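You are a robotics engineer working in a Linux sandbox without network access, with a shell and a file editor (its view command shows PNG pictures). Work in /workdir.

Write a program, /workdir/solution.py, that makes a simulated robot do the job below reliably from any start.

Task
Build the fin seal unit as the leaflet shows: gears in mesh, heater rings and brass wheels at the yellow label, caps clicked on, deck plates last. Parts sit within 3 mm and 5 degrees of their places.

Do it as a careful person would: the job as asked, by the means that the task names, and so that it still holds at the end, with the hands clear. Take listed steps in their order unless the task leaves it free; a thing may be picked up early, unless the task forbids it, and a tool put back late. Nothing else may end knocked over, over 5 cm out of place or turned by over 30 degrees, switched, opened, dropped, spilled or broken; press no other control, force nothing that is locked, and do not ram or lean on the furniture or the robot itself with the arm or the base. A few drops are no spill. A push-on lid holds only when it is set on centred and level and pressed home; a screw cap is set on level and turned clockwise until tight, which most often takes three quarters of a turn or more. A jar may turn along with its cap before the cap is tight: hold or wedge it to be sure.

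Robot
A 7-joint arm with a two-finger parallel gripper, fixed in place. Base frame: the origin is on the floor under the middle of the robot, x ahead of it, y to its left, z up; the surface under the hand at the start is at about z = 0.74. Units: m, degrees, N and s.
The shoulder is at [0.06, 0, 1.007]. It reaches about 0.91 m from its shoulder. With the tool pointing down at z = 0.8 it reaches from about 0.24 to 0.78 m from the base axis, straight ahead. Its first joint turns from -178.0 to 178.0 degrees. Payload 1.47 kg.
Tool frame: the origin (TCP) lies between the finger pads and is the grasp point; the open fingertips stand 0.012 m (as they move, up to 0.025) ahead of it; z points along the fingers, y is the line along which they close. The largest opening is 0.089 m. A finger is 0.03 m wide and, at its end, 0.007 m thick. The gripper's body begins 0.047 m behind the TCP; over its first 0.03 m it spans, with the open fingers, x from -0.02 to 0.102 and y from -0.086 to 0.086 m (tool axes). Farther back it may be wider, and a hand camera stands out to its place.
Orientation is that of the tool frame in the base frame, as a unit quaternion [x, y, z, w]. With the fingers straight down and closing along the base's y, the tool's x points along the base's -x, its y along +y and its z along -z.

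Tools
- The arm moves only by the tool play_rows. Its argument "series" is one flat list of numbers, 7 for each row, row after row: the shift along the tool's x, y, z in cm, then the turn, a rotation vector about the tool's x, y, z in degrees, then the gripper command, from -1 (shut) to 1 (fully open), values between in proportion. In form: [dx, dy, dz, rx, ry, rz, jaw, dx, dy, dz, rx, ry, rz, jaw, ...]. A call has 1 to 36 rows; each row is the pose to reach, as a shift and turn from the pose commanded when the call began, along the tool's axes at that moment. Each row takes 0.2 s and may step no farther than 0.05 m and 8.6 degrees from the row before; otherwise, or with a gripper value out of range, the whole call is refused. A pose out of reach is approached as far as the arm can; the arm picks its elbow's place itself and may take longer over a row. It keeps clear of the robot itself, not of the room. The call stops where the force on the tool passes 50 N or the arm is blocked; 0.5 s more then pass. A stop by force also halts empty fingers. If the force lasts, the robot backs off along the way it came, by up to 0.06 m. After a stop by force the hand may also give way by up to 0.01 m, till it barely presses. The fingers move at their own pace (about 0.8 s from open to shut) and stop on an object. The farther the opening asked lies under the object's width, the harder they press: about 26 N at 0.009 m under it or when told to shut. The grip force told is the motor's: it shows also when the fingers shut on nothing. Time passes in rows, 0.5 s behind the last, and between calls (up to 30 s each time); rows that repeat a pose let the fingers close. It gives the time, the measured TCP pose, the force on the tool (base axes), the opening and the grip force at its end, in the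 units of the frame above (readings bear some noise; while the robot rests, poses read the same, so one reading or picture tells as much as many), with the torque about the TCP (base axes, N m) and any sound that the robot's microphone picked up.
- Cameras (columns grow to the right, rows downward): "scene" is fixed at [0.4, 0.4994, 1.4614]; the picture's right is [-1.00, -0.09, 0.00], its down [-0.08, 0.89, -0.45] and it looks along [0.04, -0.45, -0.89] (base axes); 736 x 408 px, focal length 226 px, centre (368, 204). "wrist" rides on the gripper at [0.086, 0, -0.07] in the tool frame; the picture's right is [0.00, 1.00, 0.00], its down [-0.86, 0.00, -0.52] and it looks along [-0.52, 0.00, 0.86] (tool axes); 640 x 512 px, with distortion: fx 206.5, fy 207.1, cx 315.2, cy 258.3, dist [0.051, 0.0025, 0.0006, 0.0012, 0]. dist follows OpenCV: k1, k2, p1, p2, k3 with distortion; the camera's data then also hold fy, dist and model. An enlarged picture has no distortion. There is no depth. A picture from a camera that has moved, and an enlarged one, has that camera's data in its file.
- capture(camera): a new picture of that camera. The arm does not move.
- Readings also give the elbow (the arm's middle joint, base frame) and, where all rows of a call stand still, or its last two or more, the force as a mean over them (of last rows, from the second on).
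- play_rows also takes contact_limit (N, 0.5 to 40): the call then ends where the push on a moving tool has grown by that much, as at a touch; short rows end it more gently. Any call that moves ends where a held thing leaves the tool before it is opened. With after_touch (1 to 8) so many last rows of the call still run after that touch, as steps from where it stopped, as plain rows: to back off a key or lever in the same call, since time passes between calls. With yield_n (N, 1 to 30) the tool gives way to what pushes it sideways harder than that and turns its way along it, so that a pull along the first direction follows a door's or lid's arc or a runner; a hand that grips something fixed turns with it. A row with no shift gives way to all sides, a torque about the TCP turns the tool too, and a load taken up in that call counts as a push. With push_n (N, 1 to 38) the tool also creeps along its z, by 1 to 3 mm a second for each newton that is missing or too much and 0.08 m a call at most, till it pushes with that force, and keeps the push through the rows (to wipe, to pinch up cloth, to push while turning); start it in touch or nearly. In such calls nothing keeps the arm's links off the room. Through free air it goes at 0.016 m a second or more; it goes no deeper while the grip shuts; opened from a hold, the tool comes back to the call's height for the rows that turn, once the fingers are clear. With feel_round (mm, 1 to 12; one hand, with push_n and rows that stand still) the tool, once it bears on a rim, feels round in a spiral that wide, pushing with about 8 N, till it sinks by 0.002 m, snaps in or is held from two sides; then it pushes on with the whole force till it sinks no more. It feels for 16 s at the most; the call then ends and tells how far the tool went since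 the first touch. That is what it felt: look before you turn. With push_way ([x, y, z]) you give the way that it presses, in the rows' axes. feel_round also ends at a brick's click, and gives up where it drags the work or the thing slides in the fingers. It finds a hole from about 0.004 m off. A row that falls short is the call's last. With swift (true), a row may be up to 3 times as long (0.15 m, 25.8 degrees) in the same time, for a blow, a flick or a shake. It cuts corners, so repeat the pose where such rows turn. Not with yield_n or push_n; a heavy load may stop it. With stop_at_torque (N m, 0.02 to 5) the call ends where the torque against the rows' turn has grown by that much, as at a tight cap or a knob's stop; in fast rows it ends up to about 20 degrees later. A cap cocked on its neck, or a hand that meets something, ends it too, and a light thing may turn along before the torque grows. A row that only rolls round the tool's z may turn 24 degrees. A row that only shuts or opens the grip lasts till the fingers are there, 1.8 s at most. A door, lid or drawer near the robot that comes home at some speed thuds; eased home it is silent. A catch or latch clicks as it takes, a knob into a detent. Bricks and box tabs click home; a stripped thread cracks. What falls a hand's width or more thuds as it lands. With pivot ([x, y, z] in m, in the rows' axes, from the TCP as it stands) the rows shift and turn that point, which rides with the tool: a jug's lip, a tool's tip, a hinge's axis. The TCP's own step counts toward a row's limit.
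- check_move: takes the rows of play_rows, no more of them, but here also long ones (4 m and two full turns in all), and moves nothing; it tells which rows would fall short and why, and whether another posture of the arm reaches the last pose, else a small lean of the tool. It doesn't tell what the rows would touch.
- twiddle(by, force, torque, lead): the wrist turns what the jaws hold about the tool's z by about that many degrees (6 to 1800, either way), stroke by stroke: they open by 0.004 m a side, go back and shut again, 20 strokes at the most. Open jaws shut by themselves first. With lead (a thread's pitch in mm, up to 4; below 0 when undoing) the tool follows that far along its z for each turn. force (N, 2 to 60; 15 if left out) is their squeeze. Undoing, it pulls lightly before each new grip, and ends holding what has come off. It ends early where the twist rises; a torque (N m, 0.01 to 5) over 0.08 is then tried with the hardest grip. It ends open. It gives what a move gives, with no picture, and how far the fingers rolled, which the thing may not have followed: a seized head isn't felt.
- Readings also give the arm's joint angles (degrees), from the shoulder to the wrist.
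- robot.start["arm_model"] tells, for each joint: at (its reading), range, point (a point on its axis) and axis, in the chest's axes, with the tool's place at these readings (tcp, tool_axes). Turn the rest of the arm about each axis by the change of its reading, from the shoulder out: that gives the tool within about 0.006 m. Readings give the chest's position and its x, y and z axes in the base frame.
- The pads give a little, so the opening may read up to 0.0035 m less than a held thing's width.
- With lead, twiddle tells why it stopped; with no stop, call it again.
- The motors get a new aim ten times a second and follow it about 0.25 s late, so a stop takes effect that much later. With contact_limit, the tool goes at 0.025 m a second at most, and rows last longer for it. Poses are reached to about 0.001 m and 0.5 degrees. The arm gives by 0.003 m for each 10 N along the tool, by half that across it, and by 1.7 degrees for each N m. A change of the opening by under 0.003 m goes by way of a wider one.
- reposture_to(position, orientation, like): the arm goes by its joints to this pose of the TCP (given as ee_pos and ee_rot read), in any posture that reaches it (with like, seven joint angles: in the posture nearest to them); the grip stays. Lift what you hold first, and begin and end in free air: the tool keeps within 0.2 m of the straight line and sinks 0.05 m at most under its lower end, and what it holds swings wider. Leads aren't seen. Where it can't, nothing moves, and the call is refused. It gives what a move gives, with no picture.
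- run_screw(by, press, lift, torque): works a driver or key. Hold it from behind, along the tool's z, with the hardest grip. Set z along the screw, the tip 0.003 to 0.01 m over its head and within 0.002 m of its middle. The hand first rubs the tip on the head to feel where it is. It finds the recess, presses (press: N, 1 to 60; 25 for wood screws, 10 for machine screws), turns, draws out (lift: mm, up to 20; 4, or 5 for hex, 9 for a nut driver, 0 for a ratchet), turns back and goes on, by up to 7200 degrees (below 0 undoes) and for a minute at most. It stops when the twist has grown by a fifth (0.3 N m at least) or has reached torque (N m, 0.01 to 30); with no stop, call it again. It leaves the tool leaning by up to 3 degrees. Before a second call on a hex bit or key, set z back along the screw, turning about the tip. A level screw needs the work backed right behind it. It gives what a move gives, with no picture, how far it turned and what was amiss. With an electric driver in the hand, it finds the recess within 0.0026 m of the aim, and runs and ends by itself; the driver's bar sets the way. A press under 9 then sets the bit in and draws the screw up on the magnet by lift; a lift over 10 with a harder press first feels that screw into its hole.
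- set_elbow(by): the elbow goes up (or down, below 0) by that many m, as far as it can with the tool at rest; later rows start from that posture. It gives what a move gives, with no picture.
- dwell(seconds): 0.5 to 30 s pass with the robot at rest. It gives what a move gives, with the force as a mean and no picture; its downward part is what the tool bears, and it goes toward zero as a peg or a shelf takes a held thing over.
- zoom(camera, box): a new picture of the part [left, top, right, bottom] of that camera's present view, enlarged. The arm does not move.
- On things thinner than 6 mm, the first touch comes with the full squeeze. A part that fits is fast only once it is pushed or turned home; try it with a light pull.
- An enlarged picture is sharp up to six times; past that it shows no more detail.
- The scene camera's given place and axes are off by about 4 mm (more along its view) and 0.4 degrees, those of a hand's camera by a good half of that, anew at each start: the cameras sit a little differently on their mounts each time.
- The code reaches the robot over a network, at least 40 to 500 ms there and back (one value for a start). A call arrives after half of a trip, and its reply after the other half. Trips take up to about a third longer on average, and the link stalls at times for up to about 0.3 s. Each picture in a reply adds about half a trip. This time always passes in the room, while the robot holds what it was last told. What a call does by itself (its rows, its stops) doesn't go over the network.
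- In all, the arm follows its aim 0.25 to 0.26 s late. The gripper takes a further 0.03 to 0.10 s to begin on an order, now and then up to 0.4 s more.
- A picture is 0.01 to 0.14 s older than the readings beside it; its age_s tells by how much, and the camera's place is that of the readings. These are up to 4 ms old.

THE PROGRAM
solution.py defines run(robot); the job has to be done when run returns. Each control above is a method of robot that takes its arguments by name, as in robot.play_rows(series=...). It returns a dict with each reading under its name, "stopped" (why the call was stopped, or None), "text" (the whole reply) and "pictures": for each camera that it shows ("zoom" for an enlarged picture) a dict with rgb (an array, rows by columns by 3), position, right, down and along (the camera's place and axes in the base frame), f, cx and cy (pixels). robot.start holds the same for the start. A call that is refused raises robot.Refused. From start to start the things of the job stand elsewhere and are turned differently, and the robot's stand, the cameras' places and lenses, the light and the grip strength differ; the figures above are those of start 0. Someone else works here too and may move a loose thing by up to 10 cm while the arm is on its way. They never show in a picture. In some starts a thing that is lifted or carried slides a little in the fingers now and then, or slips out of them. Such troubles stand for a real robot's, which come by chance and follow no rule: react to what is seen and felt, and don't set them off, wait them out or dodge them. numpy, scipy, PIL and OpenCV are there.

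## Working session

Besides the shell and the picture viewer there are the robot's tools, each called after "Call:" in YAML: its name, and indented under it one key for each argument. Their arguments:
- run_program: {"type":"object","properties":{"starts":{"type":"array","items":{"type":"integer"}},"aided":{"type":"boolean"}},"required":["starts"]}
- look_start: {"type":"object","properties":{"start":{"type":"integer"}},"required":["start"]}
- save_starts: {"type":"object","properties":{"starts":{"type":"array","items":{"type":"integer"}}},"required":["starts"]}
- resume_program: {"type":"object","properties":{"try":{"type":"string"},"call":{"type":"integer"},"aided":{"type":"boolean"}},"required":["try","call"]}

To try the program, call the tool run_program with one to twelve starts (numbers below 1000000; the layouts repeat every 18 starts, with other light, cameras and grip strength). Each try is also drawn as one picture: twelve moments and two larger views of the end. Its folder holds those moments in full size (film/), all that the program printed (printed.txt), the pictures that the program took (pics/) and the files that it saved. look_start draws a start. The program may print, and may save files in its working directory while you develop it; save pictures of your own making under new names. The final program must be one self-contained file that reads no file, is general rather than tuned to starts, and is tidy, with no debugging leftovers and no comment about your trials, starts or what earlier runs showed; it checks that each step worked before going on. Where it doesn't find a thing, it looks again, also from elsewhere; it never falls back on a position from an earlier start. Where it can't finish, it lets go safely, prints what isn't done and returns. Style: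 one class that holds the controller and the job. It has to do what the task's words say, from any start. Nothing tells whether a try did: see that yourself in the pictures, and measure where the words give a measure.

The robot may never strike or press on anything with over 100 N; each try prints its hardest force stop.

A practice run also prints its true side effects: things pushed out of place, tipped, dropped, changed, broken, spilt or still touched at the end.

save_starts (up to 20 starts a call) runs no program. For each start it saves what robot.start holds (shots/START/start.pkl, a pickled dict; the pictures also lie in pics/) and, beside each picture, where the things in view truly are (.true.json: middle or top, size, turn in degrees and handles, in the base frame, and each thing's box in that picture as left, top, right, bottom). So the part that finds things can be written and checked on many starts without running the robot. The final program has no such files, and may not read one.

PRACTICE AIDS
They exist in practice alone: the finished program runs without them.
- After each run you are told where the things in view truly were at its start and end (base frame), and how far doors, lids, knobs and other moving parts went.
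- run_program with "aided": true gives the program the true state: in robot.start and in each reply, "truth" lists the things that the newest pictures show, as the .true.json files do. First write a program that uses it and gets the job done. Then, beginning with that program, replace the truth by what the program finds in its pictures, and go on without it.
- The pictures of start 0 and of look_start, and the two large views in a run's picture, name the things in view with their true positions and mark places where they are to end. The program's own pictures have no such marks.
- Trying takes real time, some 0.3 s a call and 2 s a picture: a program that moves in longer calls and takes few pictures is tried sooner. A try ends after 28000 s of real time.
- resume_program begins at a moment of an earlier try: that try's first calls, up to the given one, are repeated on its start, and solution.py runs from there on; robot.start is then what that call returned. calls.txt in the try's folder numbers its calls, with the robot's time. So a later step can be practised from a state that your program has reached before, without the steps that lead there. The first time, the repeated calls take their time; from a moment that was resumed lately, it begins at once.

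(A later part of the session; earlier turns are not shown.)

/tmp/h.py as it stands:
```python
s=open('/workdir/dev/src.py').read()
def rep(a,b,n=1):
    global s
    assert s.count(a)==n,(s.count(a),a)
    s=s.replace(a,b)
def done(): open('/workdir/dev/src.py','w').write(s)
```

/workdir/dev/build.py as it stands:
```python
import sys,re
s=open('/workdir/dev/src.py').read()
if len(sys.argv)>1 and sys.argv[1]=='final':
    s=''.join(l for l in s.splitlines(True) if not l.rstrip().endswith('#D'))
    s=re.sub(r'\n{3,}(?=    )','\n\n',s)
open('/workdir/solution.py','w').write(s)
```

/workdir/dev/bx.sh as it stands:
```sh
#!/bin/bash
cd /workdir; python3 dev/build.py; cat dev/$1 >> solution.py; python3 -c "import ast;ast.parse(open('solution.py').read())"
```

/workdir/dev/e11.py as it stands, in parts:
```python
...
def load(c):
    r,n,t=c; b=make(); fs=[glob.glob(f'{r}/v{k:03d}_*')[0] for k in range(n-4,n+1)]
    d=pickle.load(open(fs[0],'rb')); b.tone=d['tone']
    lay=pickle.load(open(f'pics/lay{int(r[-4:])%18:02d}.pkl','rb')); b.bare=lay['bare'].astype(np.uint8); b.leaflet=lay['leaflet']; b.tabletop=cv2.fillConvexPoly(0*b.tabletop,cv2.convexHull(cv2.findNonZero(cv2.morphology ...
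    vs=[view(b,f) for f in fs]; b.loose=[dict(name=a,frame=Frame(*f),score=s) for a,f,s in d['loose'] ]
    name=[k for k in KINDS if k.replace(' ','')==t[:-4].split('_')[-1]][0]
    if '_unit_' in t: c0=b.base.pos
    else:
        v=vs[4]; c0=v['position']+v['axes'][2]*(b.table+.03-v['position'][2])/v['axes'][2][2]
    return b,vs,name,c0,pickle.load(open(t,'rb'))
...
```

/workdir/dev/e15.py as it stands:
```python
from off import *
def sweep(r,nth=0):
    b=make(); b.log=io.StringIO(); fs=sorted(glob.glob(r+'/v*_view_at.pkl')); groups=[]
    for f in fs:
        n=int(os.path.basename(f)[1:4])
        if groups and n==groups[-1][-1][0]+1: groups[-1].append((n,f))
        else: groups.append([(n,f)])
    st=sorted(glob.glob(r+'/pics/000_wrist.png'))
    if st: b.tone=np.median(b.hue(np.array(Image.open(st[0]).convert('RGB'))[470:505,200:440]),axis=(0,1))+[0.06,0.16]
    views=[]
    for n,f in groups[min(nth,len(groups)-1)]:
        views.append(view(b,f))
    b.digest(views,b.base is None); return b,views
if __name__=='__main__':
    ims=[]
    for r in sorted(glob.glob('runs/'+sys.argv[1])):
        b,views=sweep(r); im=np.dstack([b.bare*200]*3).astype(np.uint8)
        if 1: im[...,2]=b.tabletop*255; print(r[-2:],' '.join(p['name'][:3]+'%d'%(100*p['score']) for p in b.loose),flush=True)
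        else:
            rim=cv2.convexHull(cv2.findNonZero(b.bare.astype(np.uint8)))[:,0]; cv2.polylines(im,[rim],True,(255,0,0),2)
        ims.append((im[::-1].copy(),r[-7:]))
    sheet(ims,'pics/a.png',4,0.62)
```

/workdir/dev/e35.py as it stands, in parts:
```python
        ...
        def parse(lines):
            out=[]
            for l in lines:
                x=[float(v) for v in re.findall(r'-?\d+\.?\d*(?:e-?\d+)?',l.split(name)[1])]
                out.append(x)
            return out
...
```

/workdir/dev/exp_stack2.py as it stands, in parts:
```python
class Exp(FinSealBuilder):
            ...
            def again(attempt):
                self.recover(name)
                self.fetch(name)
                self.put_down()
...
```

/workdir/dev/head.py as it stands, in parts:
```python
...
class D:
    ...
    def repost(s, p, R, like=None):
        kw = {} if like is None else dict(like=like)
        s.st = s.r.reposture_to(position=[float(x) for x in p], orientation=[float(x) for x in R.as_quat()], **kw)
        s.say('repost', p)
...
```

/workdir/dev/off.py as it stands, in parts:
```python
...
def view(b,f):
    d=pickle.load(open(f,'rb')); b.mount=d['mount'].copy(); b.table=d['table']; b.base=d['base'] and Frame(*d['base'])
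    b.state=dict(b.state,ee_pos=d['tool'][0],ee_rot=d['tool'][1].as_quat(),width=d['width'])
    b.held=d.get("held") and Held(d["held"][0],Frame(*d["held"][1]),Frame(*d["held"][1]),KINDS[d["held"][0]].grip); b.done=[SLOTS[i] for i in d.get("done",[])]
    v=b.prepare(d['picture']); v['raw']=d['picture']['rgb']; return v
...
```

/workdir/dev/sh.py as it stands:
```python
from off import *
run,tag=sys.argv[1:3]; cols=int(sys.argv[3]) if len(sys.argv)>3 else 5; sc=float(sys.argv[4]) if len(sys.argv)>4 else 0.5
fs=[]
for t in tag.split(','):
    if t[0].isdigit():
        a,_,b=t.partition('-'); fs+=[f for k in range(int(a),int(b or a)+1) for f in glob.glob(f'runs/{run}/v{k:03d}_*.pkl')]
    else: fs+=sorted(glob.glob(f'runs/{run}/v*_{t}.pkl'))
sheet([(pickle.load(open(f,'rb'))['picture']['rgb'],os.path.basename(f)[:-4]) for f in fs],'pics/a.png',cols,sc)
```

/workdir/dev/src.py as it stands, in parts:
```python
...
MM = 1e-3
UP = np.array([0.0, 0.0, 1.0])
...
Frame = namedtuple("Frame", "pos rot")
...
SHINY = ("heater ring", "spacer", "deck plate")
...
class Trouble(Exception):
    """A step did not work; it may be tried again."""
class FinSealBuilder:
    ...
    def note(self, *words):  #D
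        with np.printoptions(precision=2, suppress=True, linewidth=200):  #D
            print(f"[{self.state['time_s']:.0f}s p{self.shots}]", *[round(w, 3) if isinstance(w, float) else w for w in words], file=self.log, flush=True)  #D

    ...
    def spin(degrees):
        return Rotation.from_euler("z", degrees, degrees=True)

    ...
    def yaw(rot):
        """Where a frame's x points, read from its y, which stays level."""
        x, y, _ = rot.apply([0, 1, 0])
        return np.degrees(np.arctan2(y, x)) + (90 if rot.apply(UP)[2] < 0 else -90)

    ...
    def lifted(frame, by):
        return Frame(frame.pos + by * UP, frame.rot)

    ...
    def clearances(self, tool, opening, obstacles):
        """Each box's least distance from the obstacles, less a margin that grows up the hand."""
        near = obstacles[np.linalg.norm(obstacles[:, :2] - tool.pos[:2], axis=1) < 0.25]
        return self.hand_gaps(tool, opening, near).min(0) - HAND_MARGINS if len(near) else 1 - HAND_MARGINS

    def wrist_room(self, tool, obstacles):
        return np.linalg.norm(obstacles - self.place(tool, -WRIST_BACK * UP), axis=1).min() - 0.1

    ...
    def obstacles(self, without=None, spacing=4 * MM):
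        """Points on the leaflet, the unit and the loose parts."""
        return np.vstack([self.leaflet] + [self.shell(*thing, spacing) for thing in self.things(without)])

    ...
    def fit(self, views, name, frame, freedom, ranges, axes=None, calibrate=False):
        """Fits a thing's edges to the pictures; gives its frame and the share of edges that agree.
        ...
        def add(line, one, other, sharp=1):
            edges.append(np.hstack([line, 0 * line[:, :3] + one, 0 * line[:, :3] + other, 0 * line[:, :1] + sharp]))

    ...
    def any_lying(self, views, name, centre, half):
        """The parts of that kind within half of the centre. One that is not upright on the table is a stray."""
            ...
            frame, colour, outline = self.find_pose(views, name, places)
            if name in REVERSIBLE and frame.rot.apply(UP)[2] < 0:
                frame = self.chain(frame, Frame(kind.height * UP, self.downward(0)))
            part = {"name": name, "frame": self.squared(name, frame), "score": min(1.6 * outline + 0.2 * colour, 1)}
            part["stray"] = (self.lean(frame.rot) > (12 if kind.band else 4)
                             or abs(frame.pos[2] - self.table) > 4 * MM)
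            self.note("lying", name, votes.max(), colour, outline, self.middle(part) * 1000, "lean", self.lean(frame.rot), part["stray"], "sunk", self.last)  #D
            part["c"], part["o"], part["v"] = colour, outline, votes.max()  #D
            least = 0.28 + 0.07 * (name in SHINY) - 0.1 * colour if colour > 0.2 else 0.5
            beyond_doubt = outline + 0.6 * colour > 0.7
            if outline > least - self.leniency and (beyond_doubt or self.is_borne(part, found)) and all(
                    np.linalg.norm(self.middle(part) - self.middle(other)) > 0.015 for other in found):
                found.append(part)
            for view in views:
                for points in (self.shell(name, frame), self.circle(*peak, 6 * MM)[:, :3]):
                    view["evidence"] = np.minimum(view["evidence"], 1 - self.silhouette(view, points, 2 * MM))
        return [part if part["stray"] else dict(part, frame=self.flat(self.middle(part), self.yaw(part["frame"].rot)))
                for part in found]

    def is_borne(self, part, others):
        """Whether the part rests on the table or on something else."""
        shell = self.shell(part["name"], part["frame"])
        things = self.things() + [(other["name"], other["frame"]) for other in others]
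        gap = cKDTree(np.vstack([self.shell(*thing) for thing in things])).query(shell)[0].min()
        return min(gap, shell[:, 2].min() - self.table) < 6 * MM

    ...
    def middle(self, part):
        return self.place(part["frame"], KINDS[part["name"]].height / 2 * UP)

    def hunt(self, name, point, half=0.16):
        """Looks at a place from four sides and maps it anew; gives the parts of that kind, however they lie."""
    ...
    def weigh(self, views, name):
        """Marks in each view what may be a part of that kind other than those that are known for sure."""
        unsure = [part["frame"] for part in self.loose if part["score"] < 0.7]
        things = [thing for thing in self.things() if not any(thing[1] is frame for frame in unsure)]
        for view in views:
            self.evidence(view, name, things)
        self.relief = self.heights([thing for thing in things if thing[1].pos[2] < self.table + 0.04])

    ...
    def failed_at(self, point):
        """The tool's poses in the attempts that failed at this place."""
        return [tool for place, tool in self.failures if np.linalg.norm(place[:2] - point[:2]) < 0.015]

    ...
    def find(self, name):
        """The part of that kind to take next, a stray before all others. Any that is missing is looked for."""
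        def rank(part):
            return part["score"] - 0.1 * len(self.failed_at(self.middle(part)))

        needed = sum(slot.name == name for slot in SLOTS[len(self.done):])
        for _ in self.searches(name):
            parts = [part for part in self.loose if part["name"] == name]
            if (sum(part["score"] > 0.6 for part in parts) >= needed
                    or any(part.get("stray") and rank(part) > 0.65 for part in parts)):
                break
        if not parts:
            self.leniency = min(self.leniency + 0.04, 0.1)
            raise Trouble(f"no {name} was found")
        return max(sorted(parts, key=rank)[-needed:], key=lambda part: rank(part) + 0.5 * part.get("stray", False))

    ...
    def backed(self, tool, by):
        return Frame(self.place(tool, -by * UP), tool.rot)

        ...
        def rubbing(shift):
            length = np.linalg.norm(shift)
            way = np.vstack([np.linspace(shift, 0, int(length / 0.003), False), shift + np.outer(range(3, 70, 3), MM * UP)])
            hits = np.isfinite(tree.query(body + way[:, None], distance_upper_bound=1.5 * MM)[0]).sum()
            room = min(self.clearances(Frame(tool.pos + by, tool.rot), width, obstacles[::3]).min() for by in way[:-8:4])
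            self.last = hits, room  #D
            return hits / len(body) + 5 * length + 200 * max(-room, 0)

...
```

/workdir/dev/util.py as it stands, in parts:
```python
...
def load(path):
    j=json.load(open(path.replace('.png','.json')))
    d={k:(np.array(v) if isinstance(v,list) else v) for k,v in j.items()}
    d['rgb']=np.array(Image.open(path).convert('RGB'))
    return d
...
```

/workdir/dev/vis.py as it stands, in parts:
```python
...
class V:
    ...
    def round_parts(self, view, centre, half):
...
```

```bash
cd /workdir && cat /tmp/h.py - > /tmp/p43.py <<'EOF'
rep('''            least = 0.28 + 0.07 * (name in SHINY) - 0.1 * colour if colour > 0.2 else 0.5
            beyond_doubt = outline + 0.6 * colour > 0.7
            if outline > least - self.leniency and (beyond_doubt or self.is_borne(part, found)) and all(
                    np.linalg.norm(self.middle(part) - self.middle(other)) > 0.015 for other in found):
                found.append(part)
''','''            if self.is_credible(part, colour, outline, found):
                found.append(part)
''')
rep('''    def is_borne(self, part, others):
        """Whether the part rests on the table or on something else."""
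        shell = self.shell(part["name"], part["frame"])
        things = self.things() + [(other["name"], other["frame"]) for other in others]
        gap =''','''    def is_credible(self, part, colour, outline, found):
        """Whether a match is clear enough, and is neither found already nor another thing of the same shape."""
        def coincides(others, within):
            return any(np.linalg.norm(self.middle(part) - self.middle(other)) < within for other in others)

        known = [{"name": name, "frame": frame} for name, frame in self.things()[1:]]
        if coincides(found, 0.015) or colour <= 0.2 and coincides(known, 8 * MM):
            return False
        least = 0.28 + 0.07 * (part["name"] in SHINY) - 0.1 * colour if colour > 0.2 else 0.5
        return outline > least - self.leniency and (outline + 0.6 * colour > 0.7 or self.is_borne(part, found))

    def is_borne(self, part, others):
        """Whether the part rests on the table or on something else."""
        shell = self.shell(part["name"], part["frame"])
        things = self.things() + [(other["name"], other["frame"]) for other in others]
        gap =''')
rep('''        def rank(part):
            return part["score"] - 0.1 * len(self.failed_at(self.middle(part)))

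''','''        def rank(part):
            return part["score"] - 0.1 * len(self.failed_at(self.middle(part)))

        def is_sure(part):
            return part["score"] > 0.6 and (part.get("stray", False) or len(self.failed_at(self.middle(part))) < 2)

''')
rep('''            if (sum(part["score"] > 0.6 for part in parts) >= needed
                    or any(part.get("stray") and rank(part) > 0.65 for part in parts)):
''','''            if sum(map(is_sure, parts)) >= needed or any(part.get("stray") and rank(part) > 0.65 for part in parts):
''')
done()
EOF
python3 /tmp/p43.py && cat > dev/e27.py <<'EOF'
from e15 import *
# usage: run name firstviews [half] : re-run hunts with the loose list of that time
r='runs/'+sys.argv[1]; name=sys.argv[2].replace('_',' '); b,_=sweep(r); half=float(sys.argv[4]) if len(sys.argv)>4 else .16
for k0 in map(int,sys.argv[3].split(',')):
    fs=[glob.glob(f'{r}/v{k:03d}_*')[0] for k in range(k0,k0+4)]
    vs=[view(b,f) for f in fs]; d=pickle.load(open(fs[0],'rb'))
    b.loose=[dict(p,frame=Frame(*p['frame'])) for p in d['loose']]
    c=np.mean([v['position'] for v in vs],0); b.log=sys.stdout; t=time.time()
    it=iter(vs); b.travel=lambda g:None; b.look=lambda *a:next(it)
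    print('plain',[(p['name'],round(p['score'],2),np.round(p['frame'].pos[:2]*1000)) for v in vs for p in b.round_parts(v,c,half) if p['score']>0.6])
    found=b.hunt(name,c,half); print(k0,[(np.round(b.middle(p)*1000),round(p['score'],2),p['stray']) for p in found],round(time.time()-t))
    print('loose',[(p['name'][:5],round(p['score'],2),*np.round(b.middle(p)*1000).astype(int).tolist()) for p in b.loose])
EOF
python3 dev/e27.py 032_start1035 spacer 77
```

```text
plain [('spacer', 0.99, array([488., 350.])), ('spacer', 0.83, array([478., 342.])), ('spacer', 1.0, array([471., 352.])), ('spacer', 1.0, array([482., 359.]))]
[0s p0] lying spacer 0.89494777 0.475 0.572 [479.11 350.29 761.85] lean 8.356 True sunk 0.0
[0s p0] lying spacer 0.32294524 0.085 0.522 [624.79 324.68 748.  ] lean 1.538 False sunk 0.0
77 [(array([479., 350., 762.]), 1, np.True_), (array([625., 325., 747.]), 0.85, np.False_)] 6
loose [('space', 1, 479, 350, 762), ('space', 1.0, 471, 352, 747), ('space', 0.85, 625, 325, 747)]
```

```bash
cd /workdir && cat /tmp/h.py - > /tmp/p44.py <<'EOF'
rep('''    def any_lying(self, views, name, centre, half):
        """The parts of that kind within half of the centre. One that is not upright on the table is a stray."""
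''','''    def any_lying(self, views, name, centre, half, supports):
        """The parts of that kind within half of the centre. One that is not upright on the table is a stray.

        supports are further parts that may lie there, hidden under those that show.
        """
''')
rep('''            if self.is_credible(part, colour, outline, found):
                found.append(part)
''','''            if self.is_credible(part, colour, outline, found) and (
                    outline + 0.6 * colour > 0.7 or self.is_borne(part, found + supports)):
                found.append(part)
''')
rep('''        return outline > least - self.leniency and (outline + 0.6 * colour > 0.7 or self.is_borne(part, found))
''','''        return outline > least - self.leniency
''')
rep('''        self.weigh(views, name)
        found = self.any_lying(views, name, centre, half)
        self.loose = [part for part in self.loose + [part for part in plain if part["name"] == name]
''','''        self.weigh(views, name)
        plain = [part for part in plain if part["name"] == name]
        found = self.any_lying(views, name, centre, half, former + plain)
        self.loose = [part for part in self.loose + plain
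''')
done()
EOF
python3 /tmp/p44.py && python3 dev/e27.py 030_start1035 spacer 14 && python3 dev/e27.py 030_start1035 spacer 18 0.051;  python3 dev/sh.py 030_start1035 14-21 4 0.6
```

```text
plain [('steel gear', 0.65, array([637., 250.])), ('steel gear', 1.0, array([514., 265.])), ('spacer', 0.96, array([488., 351.])), ('cap', 0.99, array([624., 325.])), ('steel gear', 1.0, array([515., 264.])), ('spacer', 0.99, array([479., 345.])), ('cap', 0.97, array([624., 325.])), ('steel gear', 1.0, array([514., 265.])), ('spacer', 1.0, array([472., 355.])), ('cap', 0.84, array([625., 326.])), ('steel gear', 1.0, array([516., 266.])), ('spacer', 1.0, array([481., 361.])), ('cap', 0.99, array([624., 324.]))]
[0s p0] lying spacer 0.8981801 0.479 0.59 [479.53 350.86 760.9 ] lean 7.613 True sunk 0.0
14 [(array([480., 351., 761.]), 1, np.True_)] 4
loose [('space', 1, 480, 351, 761), ('deck ', 0.89, 579, -86, 749), ('deck ', 0.88, 483, -43, 749), ('steel', 1.0, 515, 264, 749), ('steel', 1.0, 543, 145, 749), ('steel', 1.0, 642, 251, 749), ('steel', 1.0, 644, 144, 749), ('brass', 1.0, 608, -384, 746), ('brass', 1.0, 486, -361, 746), ('green', 0.97, 482, -253, 746), ('green', 0.96, 605, -277, 746), ('heate', 1.0, 514, -506, 746), ('heate', 1.0, 664, -553, 746), ('space', 1.0, 480, 351, 746), ('cap', 0.99, 624, 324, 746), ('idler', 0.87, 793, 164, 749), ('cap', 0.98, 727, 335, 746), ('cap', 0.97, 783, -266, 746), ('cap', 0.94, 671, -222, 746)]
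plain [('spacer', 1.0, array([481., 358.])), ('spacer', 1.0, array([473., 351.])), ('spacer', 1.0, array([479., 343.])), ('spacer', 1.0, array([489., 350.]))]
[0s p0] lying spacer 0.9380829 0.448 0.555 [479.61 350.64 760.29] lean 5.35 True sunk 0.0
18 [(array([480., 351., 760.]), 0.98, np.True_)] 4
loose [('space', 0.98, 480, 351, 760), ('deck ', 0.89, 579, -86, 749), ('deck ', 0.88, 483, -43, 749), ('steel', 1.0, 515, 264, 749), ('steel', 1.0, 543, 145, 749), ('steel', 1.0, 642, 251, 749), ('steel', 1.0, 644, 144, 749), ('brass', 1.0, 608, -384, 746), ('brass', 1.0, 486, -361, 746), ('green', 0.97, 482, -253, 746), ('green', 0.96, 605, -277, 746), ('heate', 1.0, 514, -506, 746), ('heate', 1.0, 664, -553, 746), ('space', 1.0, 480, 351, 746), ('cap', 1.0, 625, 325, 746), ('idler', 0.87, 793, 164, 749), ('cap', 0.98, 727, 335, 746), ('cap', 0.97, 783, -266, 746), ('cap', 0.94, 671, -222, 746)]
```

View /workdir/pics/a.png

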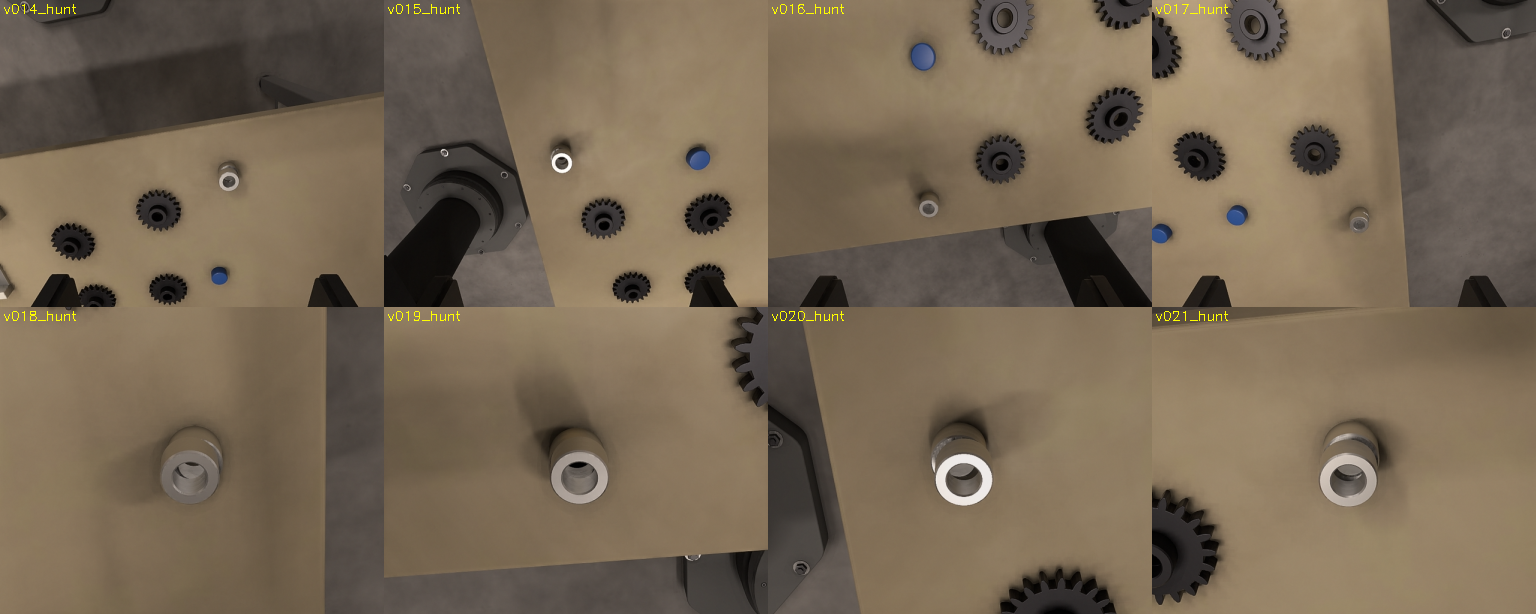

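```bash
cd /workdir && python3 dev/build.py final && awk 'length>120{print NR": "length": "$0}' solution.py; cat > /tmp/lint.py <<'EOF'
import ast,re,collections
src=open('/workdir/solution.py').read(); t=ast.parse(src)
words=collections.Counter(re.findall(r'[A-Za-z_][A-Za-z_0-9]*',src))
for n in t.body:
    if isinstance(n,ast.Assign):
        for x in ast.walk(n.targets[0]):
            if isinstance(x,ast.Name) and words[x.id]<2: print('unused const',x.id)
    if isinstance(n,(ast.Import,ast.ImportFrom)):
        for a in n.names:
            if words[a.asname or a.name]<2: print('unused import',a.name)
attrs=collections.Counter(x.attr for x in ast.walk(t) if isinstance(x,ast.Attribute) and isinstance(x.ctx,ast.Load))
for x in ast.walk(t):
    if isinstance(x,ast.Attribute) and isinstance(x.ctx,ast.Store) and not attrs[x.attr]: print('unused attr',x.attr)
cls=[n for n in t.body if isinstance(n,ast.ClassDef)][-1]
for f in cls.body:
    if isinstance(f,ast.FunctionDef):
        if not attrs[f.name] and f.name!='__init__': print('unused method',f.name)
        st={x.id for x in ast.walk(f) if isinstance(x,ast.Name) and isinstance(x.ctx,ast.Store)}|{a.arg for a in f.args.args}
        ld={x.id for x in ast.walk(f) if isinstance(x,ast.Name) and isinstance(x.ctx,ast.Load)}
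        if st-ld-{'_'}: print(f.name,'unused',st-ld-{'_'})
print(re.findall(r'.*(?:open\(|pickle|note\(|self\.last|truth|sys\.).*',src))
EOF
python3 /tmp/lint.py; grep -n -A6 "best = min((self.spin" solution.py; grep -n "#" solution.py | grep -v -- "-----" | cut -c1-160
```

```text
265: 122:                 points += [wall + np.r_[z * UP, 0, 0, 0] for z in np.linspace(low, high, 2 + int((high - low) / spacing))]
640: 121:         paper = cv2.morphologyEx(cv2.morphologyEx(paper.astype(np.uint8), cv2.MORPH_CLOSE, block), cv2.MORPH_OPEN, block)
667: 121:             taken = [("base", self.base)] + [(other["name"], other["frame"]) for other in kept if not other.get("stray")]
978: 124:         rough = np.sqrt(view["slopes"][..., 0] + view["slopes"][..., 2]) * cv2.erode(np.float32(tan > 0.3), np.ones((7, 7)))
1355: 128:         if name == "cap" and self.fit([view], "spacer", frame, (0.5 * MM, 0.5 * MM, 0, 0, 0, 0), (0.7 * MM,))[1] > share - 0.12:
1422: 127:             return [(closing, width, np.add(points, [x, 0, 0])) for closing, width, points in ways for x in (0, -0.025, 0.025)]
1485: 126:             for pose in (tool, self.backed(tool, 0.015), self.backed(tool, 0.03), self.lifted(self.backed(tool, 0.03), 0.03)):
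1515: 124:             way = np.vstack([np.linspace(shift, 0, int(length / 0.003), False), shift + np.outer(range(3, 70, 3), MM * UP)])
1517: 121:             room = min(self.clearances(Frame(tool.pos + by, tool.rot), width, obstacles[::3]).min() for by in way[:-8:4])
1729: 121:             poses.append(Frame(pose.pos + reach * np.array([np.cos(angle), np.sin(angle), 0]) - 1.5 * MM * UP, pose.rot))
scale unused {'self'}
[]
1520:        best = min((self.spin(self.yaw(self.base.rot) + bearing).apply([length, 0, rise]) * MM
1521-                    for length in (0, 3, 6, 10, 15, 25, 40) for rise in (2, 2 + length / 2)
1522-                    for bearing in range(0, 360, 30 if length else 360)), key=rubbing)
1523-        return best
1524-
1525-    def reach_in(self, part, tool, opening):
1526-        """Brings the fingers gently down their own length to a pose beside the part."""
13:# A frame is a place and an orientation. A part's frame lies in the middle of its underside.
16:# The part in the hand: its frame in the tool's as it was taken and as it is now, and the width of the grip.
19:# grip: width between the fingers; floor: height of the part's surface under the fingertips;
20:# band: radii of the face whose colour tells the kind; rims: radii of the edges on its top.
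37:# The base's x runs along its length, toward the yellow label's end; the labels lie at -y.
47:# A deck plate's x runs along its length; the rail lies at +y.
51:# The places in the leaflet's order: kind, place on the base, turn in degrees.
94:        # The table's hue in this light follows from that of the gripper's body, at the picture's foot.
928:        # A camera that sits a little aside on its mount sees the base off by the same shift from every side.
950:        # The camera's seat is known now, so the same pictures give truer places.
1119:        # One face is easily taken for the other, so each pose is also tried turned over and a thickness aside.
```

```bash
cd /workdir && cat /tmp/h.py - > /tmp/p45.py <<'EOF'
rep('''                points += [wall + np.r_[z * UP, 0, 0, 0] for z in np.linspace(low, high, 2 + int((high - low) / spacing))]
''','''                levels = np.linspace(low, high, 2 + int((high - low) / spacing))
                points += [wall + np.r_[z * UP, 0, 0, 0] for z in levels]
''')
rep('''        block = np.ones((5, 5), np.uint8)
        paper = cv2.morphologyEx(cv2.morphologyEx(paper.astype(np.uint8), cv2.MORPH_CLOSE, block), cv2.MORPH_OPEN, block)
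''','''        for operation in (cv2.MORPH_CLOSE, cv2.MORPH_OPEN):
            paper = cv2.morphologyEx(paper.astype(np.uint8), operation, np.ones((5, 5), np.uint8))
''')
rep('''            taken = [("base", self.base)] + [(other["name"], other["frame"]) for other in kept if not other.get("stray")]
''','''            taken = [("base", self.base)] + [(p["name"], p["frame"]) for p in kept if not p.get("stray")]
''')
rep('''        rough = np.sqrt(view["slopes"][..., 0] + view["slopes"][..., 2]) * cv2.erode(np.float32(tan > 0.3), np.ones((7, 7)))
''','''        inside = cv2.erode(np.float32(tan > 0.3), np.ones((7, 7)))
        rough = np.sqrt(view["slopes"][..., 0] + view["slopes"][..., 2]) * inside
''')
rep('''        if name == "cap":  #D
            self.note("bore", self.fit([view], "spacer", frame, (0.5 * MM, 0.5 * MM, 0, 0, 0, 0), (0.7 * MM,))[1] - share)  #D
        if name == "cap" and self.fit([view], "spacer", frame, (0.5 * MM, 0.5 * MM, 0, 0, 0, 0), (0.7 * MM,))[1] > share - 0.12:
            raise Trouble("the cap lies upside down")
''','''        if name == "cap":
            _, with_bore = self.fit([view], "spacer", frame, (0.5 * MM, 0.5 * MM, 0, 0, 0, 0), (0.7 * MM,))
            self.note("bore", with_bore - share)  #D
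            if with_bore > share - 0.12:
                raise Trouble("the cap lies upside down")
''')
rep('''            return [(closing, width, np.add(points, [x, 0, 0])) for closing, width, points in ways for x in (0, -0.025, 0.025)]
''','''            return [(closing, width, np.add(points, [x, 0, 0]))
                    for closing, width, points in ways for x in (0, -0.025, 0.025)]
''')
rep('''            room = min(3.5 * MM, self.wrist_room(tool, everything))
            for pose in (tool, self.backed(tool, 0.015), self.backed(tool, 0.03), self.lifted(self.backed(tool, 0.03), 0.03)):
''','''            room, before = min(3.5 * MM, self.wrist_room(tool, everything)), self.backed(tool, 0.03)
            for pose in (tool, self.backed(tool, 0.015), before, self.lifted(before, 0.03)):
''')
rep('''            length = np.linalg.norm(shift)
            way = np.vstack([np.linspace(shift, 0, int(length / 0.003), False), shift + np.outer(range(3, 70, 3), MM * UP)])
''','''            length, upward = np.linalg.norm(shift), np.outer(range(3, 70, 3), MM * UP)
            way = np.vstack([np.linspace(shift, 0, int(length / 0.003), False), shift + upward])
''')
rep('''            room = min(self.clearances(Frame(tool.pos + by, tool.rot), width, obstacles[::3]).min() for by in way[:-8:4])
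            self.last = hits, room  #D
''','''            room = min(self.clearances(Frame(tool.pos + by, tool.rot), width, obstacles[::3]).min()
                       for by in way[:-8:4])
''')
rep('''        best = min((self.spin(self.yaw(self.base.rot) + bearing).apply([length, 0, rise]) * MM
                    for length in (0, 3, 6, 10, 15, 25, 40) for rise in (2, 2 + length / 2)
                    for bearing in range(0, 360, 30 if length else 360)), key=rubbing)
        self.note("way out", self.base.rot.inv().apply(best) * 1000, rubbing(best), self.last, "straight", rubbing(2 * MM * UP), self.last)  #D
        return best
''','''        return min((self.spin(self.yaw(self.base.rot) + bearing).apply([length, 0, rise]) * MM
                    for length in (0, 3, 6, 10, 15, 25, 40) for rise in (2, 2 + length / 2)
                    for bearing in range(0, 360, 30 if length else 360)), key=rubbing)
''')
rep('''            poses.append(Frame(pose.pos + reach * np.array([np.cos(angle), np.sin(angle), 0]) - 1.5 * MM * UP, pose.rot))
''','''            poses.append(Frame(pose.pos + [reach * np.cos(angle), reach * np.sin(angle), -1.5 * MM], pose.rot))
''')
rep('''    def scale(self, view, frame):
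''','''    @staticmethod
    def scale(view, frame):
''')
rep('''class Trouble(Exception):
    """A step did not work; it may be tried again."""


class FinSealBuilder:
    """The arm's controller, the camera's work and the job itself."""
''','''class FinSealBuilder:
    """The arm's controller, the camera's work and the job itself.

    A step that does not work raises RuntimeError; the job then frees the hand, looks again and tries anew.
    """
''')
s=s.replace('Trouble','RuntimeError')
done()
EOF
python3 /tmp/p45.py && sed -i 's/Trouble/RuntimeError/g' dev/exp_*.py dev/mock.py && python3 dev/build.py final && awk 'length>120{print NR": "length": "$0}' solution.py; python3 /tmp/lint.py; cp dev/src.py dev/src_v9.py; cat dev/mock.py | head -60
```

```text
[]
from off import *
class Refused(Exception): pass
class Mock:
    Refused=Refused
    def __init__(s):
        s.start=pickle.load(open('/workdir/shots/0/start.pkl','rb')); s.pos=np.array(s.start['ee_pos']); s.rot=Rotation.from_quat(s.start['ee_rot']); s.w=0.088; s.worst={}; s.n=0
    def st(s): return dict(s.start,ee_pos=s.pos.tolist(),ee_rot=s.rot.as_quat().tolist(),width=s.w,stopped=None,heard='snap')
    def check(s,p,r):
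        b=s.b; f=Frame(p,r); who=b.what
        for k,v in (('reach',b.spare_reach(f)*1000),('leaf',b.clearances(f,b.opening or s.w,b.leaflet).min()*1000),('turn',165-abs(b.wrist_turn(f))),('rmin',b.polar(p)[0]*1000)):
            if v<s.worst.get(k,(1e9,))[0]: s.worst[k]=(round(v,1),who)
    def play_rows(s,series,**o):
        rows=np.reshape(series,(-1,7)); assert len(rows)<=36; pp,pr=s.pos,s.rot; s.n+=1
        for r in rows:
            p=s.pos+s.rot.apply(r[:3]/100); q=s.rot*Rotation.from_rotvec(r[3:6],degrees=True)
            assert np.linalg.norm(p-pp)<=0.05 and np.degrees((q*pr.inv()).magnitude())<=8.6 and -1<=r[6]<=1,r
            s.check(p,q); pp,pr=p,q
        s.pos,s.rot=pp,pr; s.w=max((r[6]+1)/2*FULL_OPENING,KINDS[s.b.what].grip); return s.st()
    def reposture_to(s,position,orientation,like): s.pos=np.array(position); s.rot=Rotation.from_quat(orientation); s.check(s.pos,s.rot); return s.st()
class B(FinSealBuilder):
    what='cap'
    def look(s,*a): return {"axes":np.eye(3)*0}
    def survey(s,with_base=False):
        if s.base is None:
            d=s.d; s.base=Frame(*d['base']); s.loose=[dict(name=n,frame=Frame(*f),score=max(sc,.7)) for n,f,sc in d['loose']]; s.leaflet=d['leaflet']; s.bare=d['bare'].astype(np.uint8); s.tabletop=s.tabletop+1
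        else: s.loose.append(dict(name=s.what,frame=s.flat([.5,.45]),score=.9))
    def best_match(s,v,n,frames,sh): return frames[len(frames)//2]
    def fit(s,v,n,frame,*a,**k): s.mount=np.ones(6); return frame,0.9
    def measure(s,v,n,f): return f,(1.2 if n=='cap' else 0.9)
    def digest(s,*a): s.loose=[dict(name=n,frame=Frame(*f),score=max(sc,.7)) for n,f,sc in s.d['loose']]
    def suspects(s,*a): return []
    def sight(s,frame,half,*a): return [dict(p) for p in s.loose if np.linalg.norm(p['frame'].pos-frame.pos)<half]
    def fit_next(s,a): s.what=SLOTS[len(s.done)].name; super().fit_next(a)
for k in (map(int,sys.argv[1].split(',')) if len(sys.argv)>1 else range(18)):
    os.chdir('/tmp'); m=Mock(); b=B(m); m.b=b; b.d=pickle.load(open(f'/workdir/pics/lay{k:02d}.pkl','rb')); b.log=io.StringIO(); t=time.time(); b.build()
    L=b.log.getvalue().splitlines(); open(f'/tmp/mock{k}.txt','w').write('\n'.join(L))
    g=[float(l.split('rating')[1].split()[0]) for l in L if 'grasp way' in l]; p=[float(l.split('rating')[1].split()[0]) for l in L if 'place rating' in l]
    print(k,len(b.done),'grasp',np.round(sorted(set(g))[:2],1),'place',np.round(sorted(set(p))[:2],1),'pd',sum('put down' in l for l in L),m.worst,round(time.time()-t))
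```

```bash
cd /workdir && (cd dev && timeout 300 python3 mock.py 0,7 2>&1 | tail -6); dev/bx.sh exp_rec.py && grep -n "dropped on purpose" solution.py
```

```text
The fin seal unit is built.
0 19 grasp [-0.3 -0.1] place [4.5 4.5] pd 1 {'reach': (np.float64(10.9), 'idler'), 'leaf': (np.float64(23.6), 'cap'), 'turn': (np.float64(13.2), 'steel gear'), 'rmin': (np.float64(333.1), 'deck plate')} 11
The fin seal unit is built.
7 19 grasp [7.7 7.8] place [4.3 4.4] pd 0 {'reach': (np.float64(0.6), 'cap'), 'leaf': (np.float64(46.7), 'brass wheel'), 'turn': (np.float64(0.1), 'green wheel'), 'rmin': (np.float64(317.3), 'deck plate')} 9
1977:            raise RuntimeError("dropped on purpose")
```

Call:
run_program:
  starts: [1043,1044,1045,1046,1047,1048]
  aided: true

```text
start 1043: the program ran to its end; ended at 1645 s after 914 calls; force stops 0; side effects: none; picture: runs/033_start1043/film.png
truly, at the start (base frame, m): fin seal base middle [0.67, -0.164, 0.783], turned -94.0 degrees; steel gear middle [0.41, 0.114, 0.749], turned 147.0 degrees; plain spacer middle [0.647, 0.274, 0.747], turned -92.0 degrees; green pulling wheel middle [0.417, -0.253, 0.746], turned 90.0 degrees; steel gear middle [0.445, 0.244, 0.749], turned 6.0 degrees; plain spacer middle [0.375, 0.257, 0.747], turned 70.0 degrees; green pulling wheel middle [0.529, -0.284, 0.746], turned -23.0 degrees; steel gear middle [0.59, 0.057, 0.749], turned -103.0 degrees; heater ring middle [0.503, -0.514, 0.747], turned 20.0 degrees; brass sealing wheel middle [0.396, -0.41, 0.746], turned -29.0 degrees; steel gear middle [0.538, 0.198, 0.749], turned -120.0 degrees; heater ring middle [0.644, -0.544, 0.747], turned -155.0 degrees; brass sealing wheel middle [0.549, -0.385, 0.746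], turned 46.0 degrees; nylon idler gear middle [0.71, 0.082, 0.749], turned -109.0 degrees; deck plate middle [0.379, -0.084, 0.75], turned -88.0 degrees; deck plate middle [0.508, -0.093, 0.75], turned -91.0 degrees
truly, at the end (base frame, m): fin seal base middle [0.67, -0.164, 0.783], turned -94.0 degrees; steel gear middle [0.698, -0.12, 0.766], turned 115.0 degrees; green pulling wheel middle [0.698, -0.121, 0.796], turned 52.0 degrees; steel gear middle [0.648, -0.117, 0.766], turned -61.0 degrees; green pulling wheel middle [0.648, -0.117, 0.796], turned -26.0 degrees; steel gear middle [0.642, -0.207, 0.766], turned -133.0 degrees; heater ring middle [0.692, -0.21, 0.783], turned -17.0 degrees; brass sealing wheel middle [0.692, -0.21, 0.796], turned -80.0 degrees; steel gear middle [0.693, -0.21, 0.766], turned -119.0 degrees; heater ring middle [0.643, -0.207, 0.783], turned -141.0 degrees; brass sealing wheel middle [0.643, -0.207, 0.796], turned 20.0 degrees; nylon idler gear middle [0.696, -0.165, 0.766], turned -116.0 degrees; deck plate middle [0.643, -0.162, 0.83], turned 86.0 degrees; deck plate middle [0.699, -0.165, 0.83], turned -94.0 degrees; shaft cap middle [0.698, -0.12, 0.81], turned 50.0 degrees
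Attempt 1: dropped on purpose.
Attempt 2: the steel gear slipped out of the fingers.
Attempt 1: dropped on purpose.
Attempt 1: dropped on purpose.
Attempt 2: the steel gear slipped out of the fingers.
Attempt 1: dropped on purpose.
Attempt 2: the heater ring slipped out of the fingers.
Attempt 1: dropped on purpose.
Attempt 1: dropped on purpose.
Attempt 1: dropped on purpose.
Attempt 1: dropped on purpose.
Attempt 1: dropped on purpose.
The fin seal unit is built.

start 1044: the program ran to its end; ended at 816 s after 436 calls; force stops 0; side effects: none; picture: runs/033_start1044/film.png
truly, at the start (base frame, m): fin seal base middle [0.611, 0.106, 0.783], turned 92.0 degrees; steel gear middle [0.435, 0.3, 0.749], turned -90.0 degrees; plain spacer middle [0.514, 0.64, 0.747], turned -48.0 degrees; green pulling wheel middle [0.508, -0.161, 0.746], turned 45.0 degrees; steel gear middle [0.36, 0.308, 0.749], turned 96.0 degrees; plain spacer middle [0.378, 0.385, 0.747], turned 127.0 degrees; green pulling wheel middle [0.484, -0.077, 0.746], turned 20.0 degrees; steel gear middle [0.552, 0.301, 0.749], turned 168.0 degrees; heater ring middle [0.531, -0.416, 0.747], turned 105.0 degrees; brass sealing wheel middle [0.4, -0.195, 0.746], turned 85.0 degrees; steel gear middle [0.538, 0.409, 0.749], turned -45.0 degrees; heater ring middle [0.601, -0.184, 0.747], turned 82.0 degrees; brass sealing wheel middle [0.603, -0.112, 0.746], turned 139.0 degrees; nylon idler gear middle [0.69, 0.287, 0.749], turned -78.0 degrees; deck plate middle [0.393, 0.115, 0.75], turned -81.0 degrees; deck plate middle [0.476, 0.1, 0.75], turned -90.0 degrees
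truly, at the end (base frame, m): fin seal base middle [0.611, 0.106, 0.783], turned 92.0 degrees; steel gear middle [0.635, 0.152, 0.766], turned -88.0 degrees; plain spacer middle [0.514, 0.64, 0.747], turned -48.0 degrees; green pulling wheel middle [0.508, -0.161, 0.746], turned 45.0 degrees; steel gear middle [0.47, 0.179, 0.756], turned 100.0 degrees; plain spacer middle [0.378, 0.385, 0.747], turned 127.0 degrees; green pulling wheel middle [0.484, -0.077, 0.746], turned 20.0 degrees; steel gear middle [0.585, 0.151, 0.766], turned 172.0 degrees; heater ring middle [0.531, -0.416, 0.747], turned 105.0 degrees; brass sealing wheel middle [0.4, -0.195, 0.746], turned 85.0 degrees; steel gear middle [0.637, 0.062, 0.766], turned 56.0 degrees; heater ring middle [0.601, -0.184, 0.747], turned 82.0 degrees; brass sealing wheel middle [0.603, -0.112, 0.746], turned 139.0 degrees; nylon idler gear middle [0.69, 0.287, 0.749], turned -78.0 degrees; deck plate middle [0.393, 0.115, 0.75], turned -81.0 degrees; deck plate middle [0.476, 0.1, 0.75], turned -90.0 degrees
Attempt 1: the steel gear is not between the fingers.
Attempt 2: dropped on purpose.
Attempt 3: the steel gear is not where it was seen.
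Attempt 4: the steel gear is not where it was seen.
Attempt 5: the steel gear is not where it was seen.
Attempt 6: the steel gear is not where it was seen.
Attempt 7: the steel gear is not where it was seen.
Attempt 1: the steel gear is not where it was seen.
Attempt 2: the steel gear is not where it was seen.
Attempt 3: the steel gear is not where it was seen.
Attempt 4: the steel gear is not where it was seen.
Attempt 5: the steel gear is not where it was seen.
Attempt 6: the steel gear is not where it was seen.
Attempt 7: the steel gear is not where it was seen.
Attempt 8: the steel gear is not where it was seen.
Attempt 9: the steel gear is not where it was seen.
Attempt 10: the steel gear is not where it was seen.
Not fitted: steel gear, idler, heater ring, heater ring, spacer, spacer, brass wheel, brass wheel, green wheel, green wheel, cap, cap, cap, cap, deck plate, deck plate

start 1045: the program ran to its end; ended at 1982 s after 1062 calls; force stops 0; side effects: none; picture: runs/033_start1045/film.png
truly, at the start (base frame, m): fin seal base middle [0.6, -0.05, 0.783], turned -90.0 degrees; steel gear middle [0.439, 0.155, 0.749], turned -126.0 degrees; plain spacer middle [0.558, 0.366, 0.747], turned 157.0 degrees; green pulling wheel middle [0.431, -0.213, 0.746], turned 178.0 degrees; steel gear middle [0.432, 0.255, 0.749], turned -91.0 degrees; plain spacer middle [0.708, 0.202, 0.747], turned -45.0 degrees; green pulling wheel middle [0.553, -0.255, 0.746], turned -165.0 degrees; steel gear middle [0.552, 0.135, 0.749], turned 80.0 degrees; heater ring middle [0.381, -0.454, 0.747], turned 171.0 degrees; brass sealing wheel middle [0.412, -0.317, 0.746], turned -90.0 degrees; steel gear middle [0.535, 0.242, 0.749], turned -169.0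 degrees; heater ring middle [0.448, -0.491, 0.747], turned -88.0 degrees; brass sealing wheel middle [0.567, -0.331, 0.746], turned -107.0 degrees; nylon idler gear middle [0.718, 0.096, 0.749], turned 115.0 degrees; deck plate middle [0.387, -0.05, 0.75], turned -88.0 degrees; deck plate middle [0.476, -0.05, 0.75], turned -90.0 degrees
truly, at the end (base frame, m): fin seal base middle [0.6, -0.05, 0.783], turned -90.0 degrees; steel gear middle [0.575, -0.095, 0.766], turned 165.0 degrees; green pulling wheel middle [0.575, -0.005, 0.796], turned 160.0 degrees; steel gear middle [0.625, -0.005, 0.766], turned -171.0 degrees; green pulling wheel middle [0.625, -0.005, 0.796], turned -108.0 degrees; steel gear middle [0.575, -0.005, 0.766], turned -72.0 degrees; brass sealing wheel middle [0.625, -0.095, 0.796], turned -173.0 degrees; steel gear middle [0.625, -0.095, 0.766], turned -157.0 degrees; heater ring middle [0.625, -0.095, 0.783], turned 14.0 degrees; brass sealing wheel middle [0.575, -0.095, 0.796], turned -125.0 degrees; nylon idler gear middle [0.625, -0.05, 0.766], turned 115.0 degrees; deck plate middle [0.572, -0.05, 0.83], turned 90.0 degrees; deck plate middle [0.628, -0.05, 0.83], turned -90.0 degrees
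Attempt 1: dropped on purpose.
Attempt 1: dropped on purpose.
Attempt 1: dropped on purpose.
Attempt 1: the brass wheel is not between the fingers.
Attempt 1: dropped on purpose.
Attempt 1: dropped on purpose.
Attempt 1: dropped on purpose.
Attempt 2: the fingers met something beside the cap.
Attempt 1: dropped on purpose.
Attempt 1: dropped on purpose.
Attempt 1: dropped on purpose.
Attempt 1: dropped on purpose.
The fin seal unit is built.

start 1046: the program ran to its end; ended at 1044 s after 534 calls; force stops 0; side effects: none; picture: runs/033_start1046/film.png
truly, at the start (base frame, m): fin seal base middle [0.673, -0.122, 0.783], turned -99.0 degrees; steel gear middle [0.463, 0.053, 0.749], turned -109.0 degrees; plain spacer middle [0.413, 0.224, 0.747], turned -32.0 degrees; green pulling wheel middle [0.404, -0.341, 0.746], turned 179.0 degrees; steel gear middle [0.485, 0.196, 0.749], turned 28.0 degrees; plain spacer middle [0.439, 0.338, 0.747], turned 59.0 degrees; green pulling wheel middle [0.582, -0.314, 0.746], turned -16.0 degrees; steel gear middle [0.593, 0.07, 0.749], turned -51.0 degrees; heater ring middle [0.448, -0.496, 0.747], turned -88.0 degrees; brass sealing wheel middle [0.491, -0.34, 0.746], turned -89.0 degrees; steel gear middle [0.611, 0.229, 0.749], turned -44.0 degrees; heater ring middle [0.642, -0.476, 0.747], turned -78.0 degrees; brass sealing wheel middle [0.494, -0.418, 0.746], turned -129.0 degrees; nylon idler gear middle [0.685, 0.073, 0.749], turned 140.0 degrees; deck plate middle [0.448, -0.159, 0.75], turned -91.0 degrees; deck plate middle [0.532, -0.131, 0.75], turned -93.0 degrees
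truly, at the end (base frame, m): fin seal base middle [0.673, -0.122, 0.783], turned -99.0 degrees; steel gear middle [0.641, -0.163, 0.766], turned 7.0 degrees; plain spacer middle [0.413, 0.224, 0.747], turned -32.0 degrees; green pulling wheel middle [0.404, -0.341, 0.746], turned 179.0 degrees; steel gear middle [0.655, -0.074, 0.766], turned -49.0 degrees; plain spacer middle [0.439, 0.338, 0.747], turned 59.0 degrees; green pulling wheel middle [0.582, -0.314, 0.746], turned -16.0 degrees; steel gear middle [0.691, -0.17, 0.766], turned -105.0 degrees; heater ring middle [0.642, -0.162, 0.783], turned -51.0 degrees; brass sealing wheel middle [0.491, -0.34, 0.746], turned -89.0 degrees; steel gear middle [0.704, -0.081, 0.766], turned -33.0 degrees; heater ring middle [0.632, -0.207, 0.775], turned -5.0 degrees; brass sealing wheel middle [0.494, -0.418, 0.746], turned -129.0 degrees; nylon idler gear middle [0.698, -0.126, 0.766], turned 125.0 degrees; deck plate middle [0.448, -0.159, 0.75], turned -91.0 degrees; deck plate middle [0.532, -0.131, 0.75], turned -93.0 degrees
Attempt 1: dropped on purpose.
Attempt 1: no heater ring was found.
Attempt 2: the heater ring is not where it was seen.
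Attempt 3: the heater ring is not where it was seen.
Attempt 4: no heater ring was found.
Attempt 5: the heater ring is not where it was seen.
Attempt 6: the heater ring is not where it was seen.
Attempt 7: the heater ring is not where it was seen.
Attempt 8: the heater ring is not where it was seen.
Attempt 9: the heater ring is not where it was seen.
Attempt 10: the heater ring is not where it was seen.
Not fitted: heater ring, spacer, spacer, brass wheel, brass wheel, green wheel, green wheel, cap, cap, cap, cap, deck plate, deck plate

start 1047: the program ran to its end; ended at 1383 s after 756 calls; force stops 0; side effects: none; picture: runs/033_start1047/film.png
truly, at the start (base frame, m): fin seal base middle [0.589, 0.306, 0.783], turned 125.0 degrees; steel gear middle [0.303, 0.313, 0.749], turned 68.0 degrees; plain spacer middle [0.16, 0.571, 0.747], turned -103.0 degrees; green pulling wheel middle [0.615, 0.001, 0.746], turned 40.0 degrees; steel gear middle [0.2, 0.474, 0.749], turned 109.0 degrees; plain spacer middle [0.461, 0.407, 0.747], turned 61.0 degrees; green pulling wheel middle [0.648, 0.107, 0.746], turned -43.0 degrees; steel gear middle [0.373, 0.381, 0.749], turned -34.0 degrees; heater ring middle [0.731, -0.215, 0.747], turned -112.0 degrees; brass sealing wheel middle [0.681, -0.064, 0.746], turned 71.0 degrees; steel gear middle [0.306, 0.511, 0.749], turned 27.0 degrees; heater ring middle [0.789, -0.071, 0.747], turned -50.0 degrees; brass sealing wheel middle [0.708, 0.036, 0.746], turned 101.0 degrees; nylon idler gear middle [0.42, 0.45, 0.749], turned 26.0 degrees; deck plate middle [0.442, 0.093, 0.75], turned -45.0 degrees; deck plate middle [0.496, 0.147, 0.75], turned -41.0 degrees
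truly, at the end (base frame, m): fin seal base middle [0.589, 0.306, 0.783], turned 125.0 degrees; green pulling wheel middle [0.636, 0.283, 0.796], turned 29.0 degrees; steel gear middle [0.595, 0.255, 0.766], turned 10.0 degrees; green pulling wheel middle [0.594, 0.254, 0.796], turned -102.0 degrees; steel gear middle [0.543, 0.329, 0.766], turned -82.0 degrees; brass sealing wheel middle [0.543, 0.329, 0.796], turned 7.0 degrees; brass sealing wheel middle [0.584, 0.357, 0.796], turned -172.0 degrees; nylon idler gear middle [0.569, 0.292, 0.766], turned 57.0 degrees; deck plate middle [0.567, 0.29, 0.83], turned 125.0 degrees; deck plate middle [0.613, 0.322, 0.83], turned -55.0 degrees
Attempt 1: dropped on purpose.
Attempt 1: dropped on purpose.
Attempt 1: dropped on purpose.
Attempt 1: dropped on purpose.
Attempt 1: dropped on purpose.
The fin seal unit is built.

start 1048: the program ran to its end; ended at 1941 s after 1108 calls; force stops 0; side effects: none; picture: runs/033_start1048/film.png
truly, at the start (base frame, m): fin seal base middle [0.614, -0.201, 0.783], turned -90.0 degrees; steel gear middle [0.416, -0.017, 0.749], turned -100.0 degrees; plain spacer middle [0.548, 0.283, 0.747], turned 107.0 degrees; green pulling wheel middle [0.375, -0.391, 0.746], turned -101.0 degrees; steel gear middle [0.441, 0.075, 0.749], turned 37.0 degrees; plain spacer middle [0.528, 0.239, 0.747], turned -118.0 degrees; green pulling wheel middle [0.546, -0.413, 0.746], turned -50.0 degrees; steel gear middle [0.549, -0.018, 0.749], turned -84.0 degrees; heater ring middle [0.504, -0.562, 0.747], turned 11.0 degrees; brass sealing wheel middle [0.457, -0.442, 0.746], turned -49.0 degrees; steel gear middle [0.553, 0.163, 0.749], turned 14.0 degrees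; heater ring middle [0.487, -0.632, 0.747], turned 50.0 degrees; brass sealing wheel middle [0.585, -0.501, 0.746], turned 119.0 degrees; nylon idler gear middle [0.634, 0.057, 0.749], turned 95.0 degrees; deck plate middle [0.376, -0.195, 0.75], turned -90.0 degrees; deck plate middle [0.469, -0.191, 0.75], turned -84.0 degrees
truly, at the end (base frame, m): fin seal base middle [0.614, -0.201, 0.783], turned -90.0 degrees; steel gear middle [0.639, -0.246, 0.766], turned -136.0 degrees; green pulling wheel middle [0.639, -0.156, 0.796], turned -119.0 degrees; steel gear middle [0.64, -0.156, 0.766], turned -28.0 degrees; green pulling wheel middle [0.589, -0.156, 0.796], turned -103.0 degrees; steel gear middle [0.59, -0.156, 0.766], turned 162.0 degrees; heater ring middle [0.589, -0.246, 0.783], turned -17.0 degrees; brass sealing wheel middle [0.589, -0.246, 0.796], turned -52.0 degrees; steel gear middle [0.589, -0.246, 0.766], turned 126.0 degrees; heater ring middle [0.639, -0.246, 0.783], turned 34.0 degrees; brass sealing wheel middle [0.639, -0.246, 0.796], turned 112.0 degrees; nylon idler gear middle [0.639, -0.201, 0.766], turned 89.0 degrees; deck plate middle [0.642, -0.201, 0.83], turned -90.0 degrees; deck plate middle [0.586, -0.201, 0.83], turned 90.0 degrees; fin seal leaflet middle [0.818, -0.141, 0.873], turned -93.0 degrees
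Attempt 1: dropped on purpose.
Attempt 2: the steel gear slipped out of the fingers.
Attempt 1: the steel gear does not lie as it was seen.
Attempt 2: dropped on purpose.
Attempt 1: dropped on purpose.
Attempt 2: the steel gear slipped out of the fingers.
Attempt 1: dropped on purpose.
Attempt 1: dropped on purpose.
Attempt 1: dropped on purpose.
Attempt 1: the brass wheel slipped out of the fingers.
Attempt 1: dropped on purpose.
Attempt 1: dropped on purpose.
Attempt 1: dropped on purpose.
Attempt 1: dropped on purpose.
Attempt 1: dropped on purpose.
The fin seal unit is built.
```

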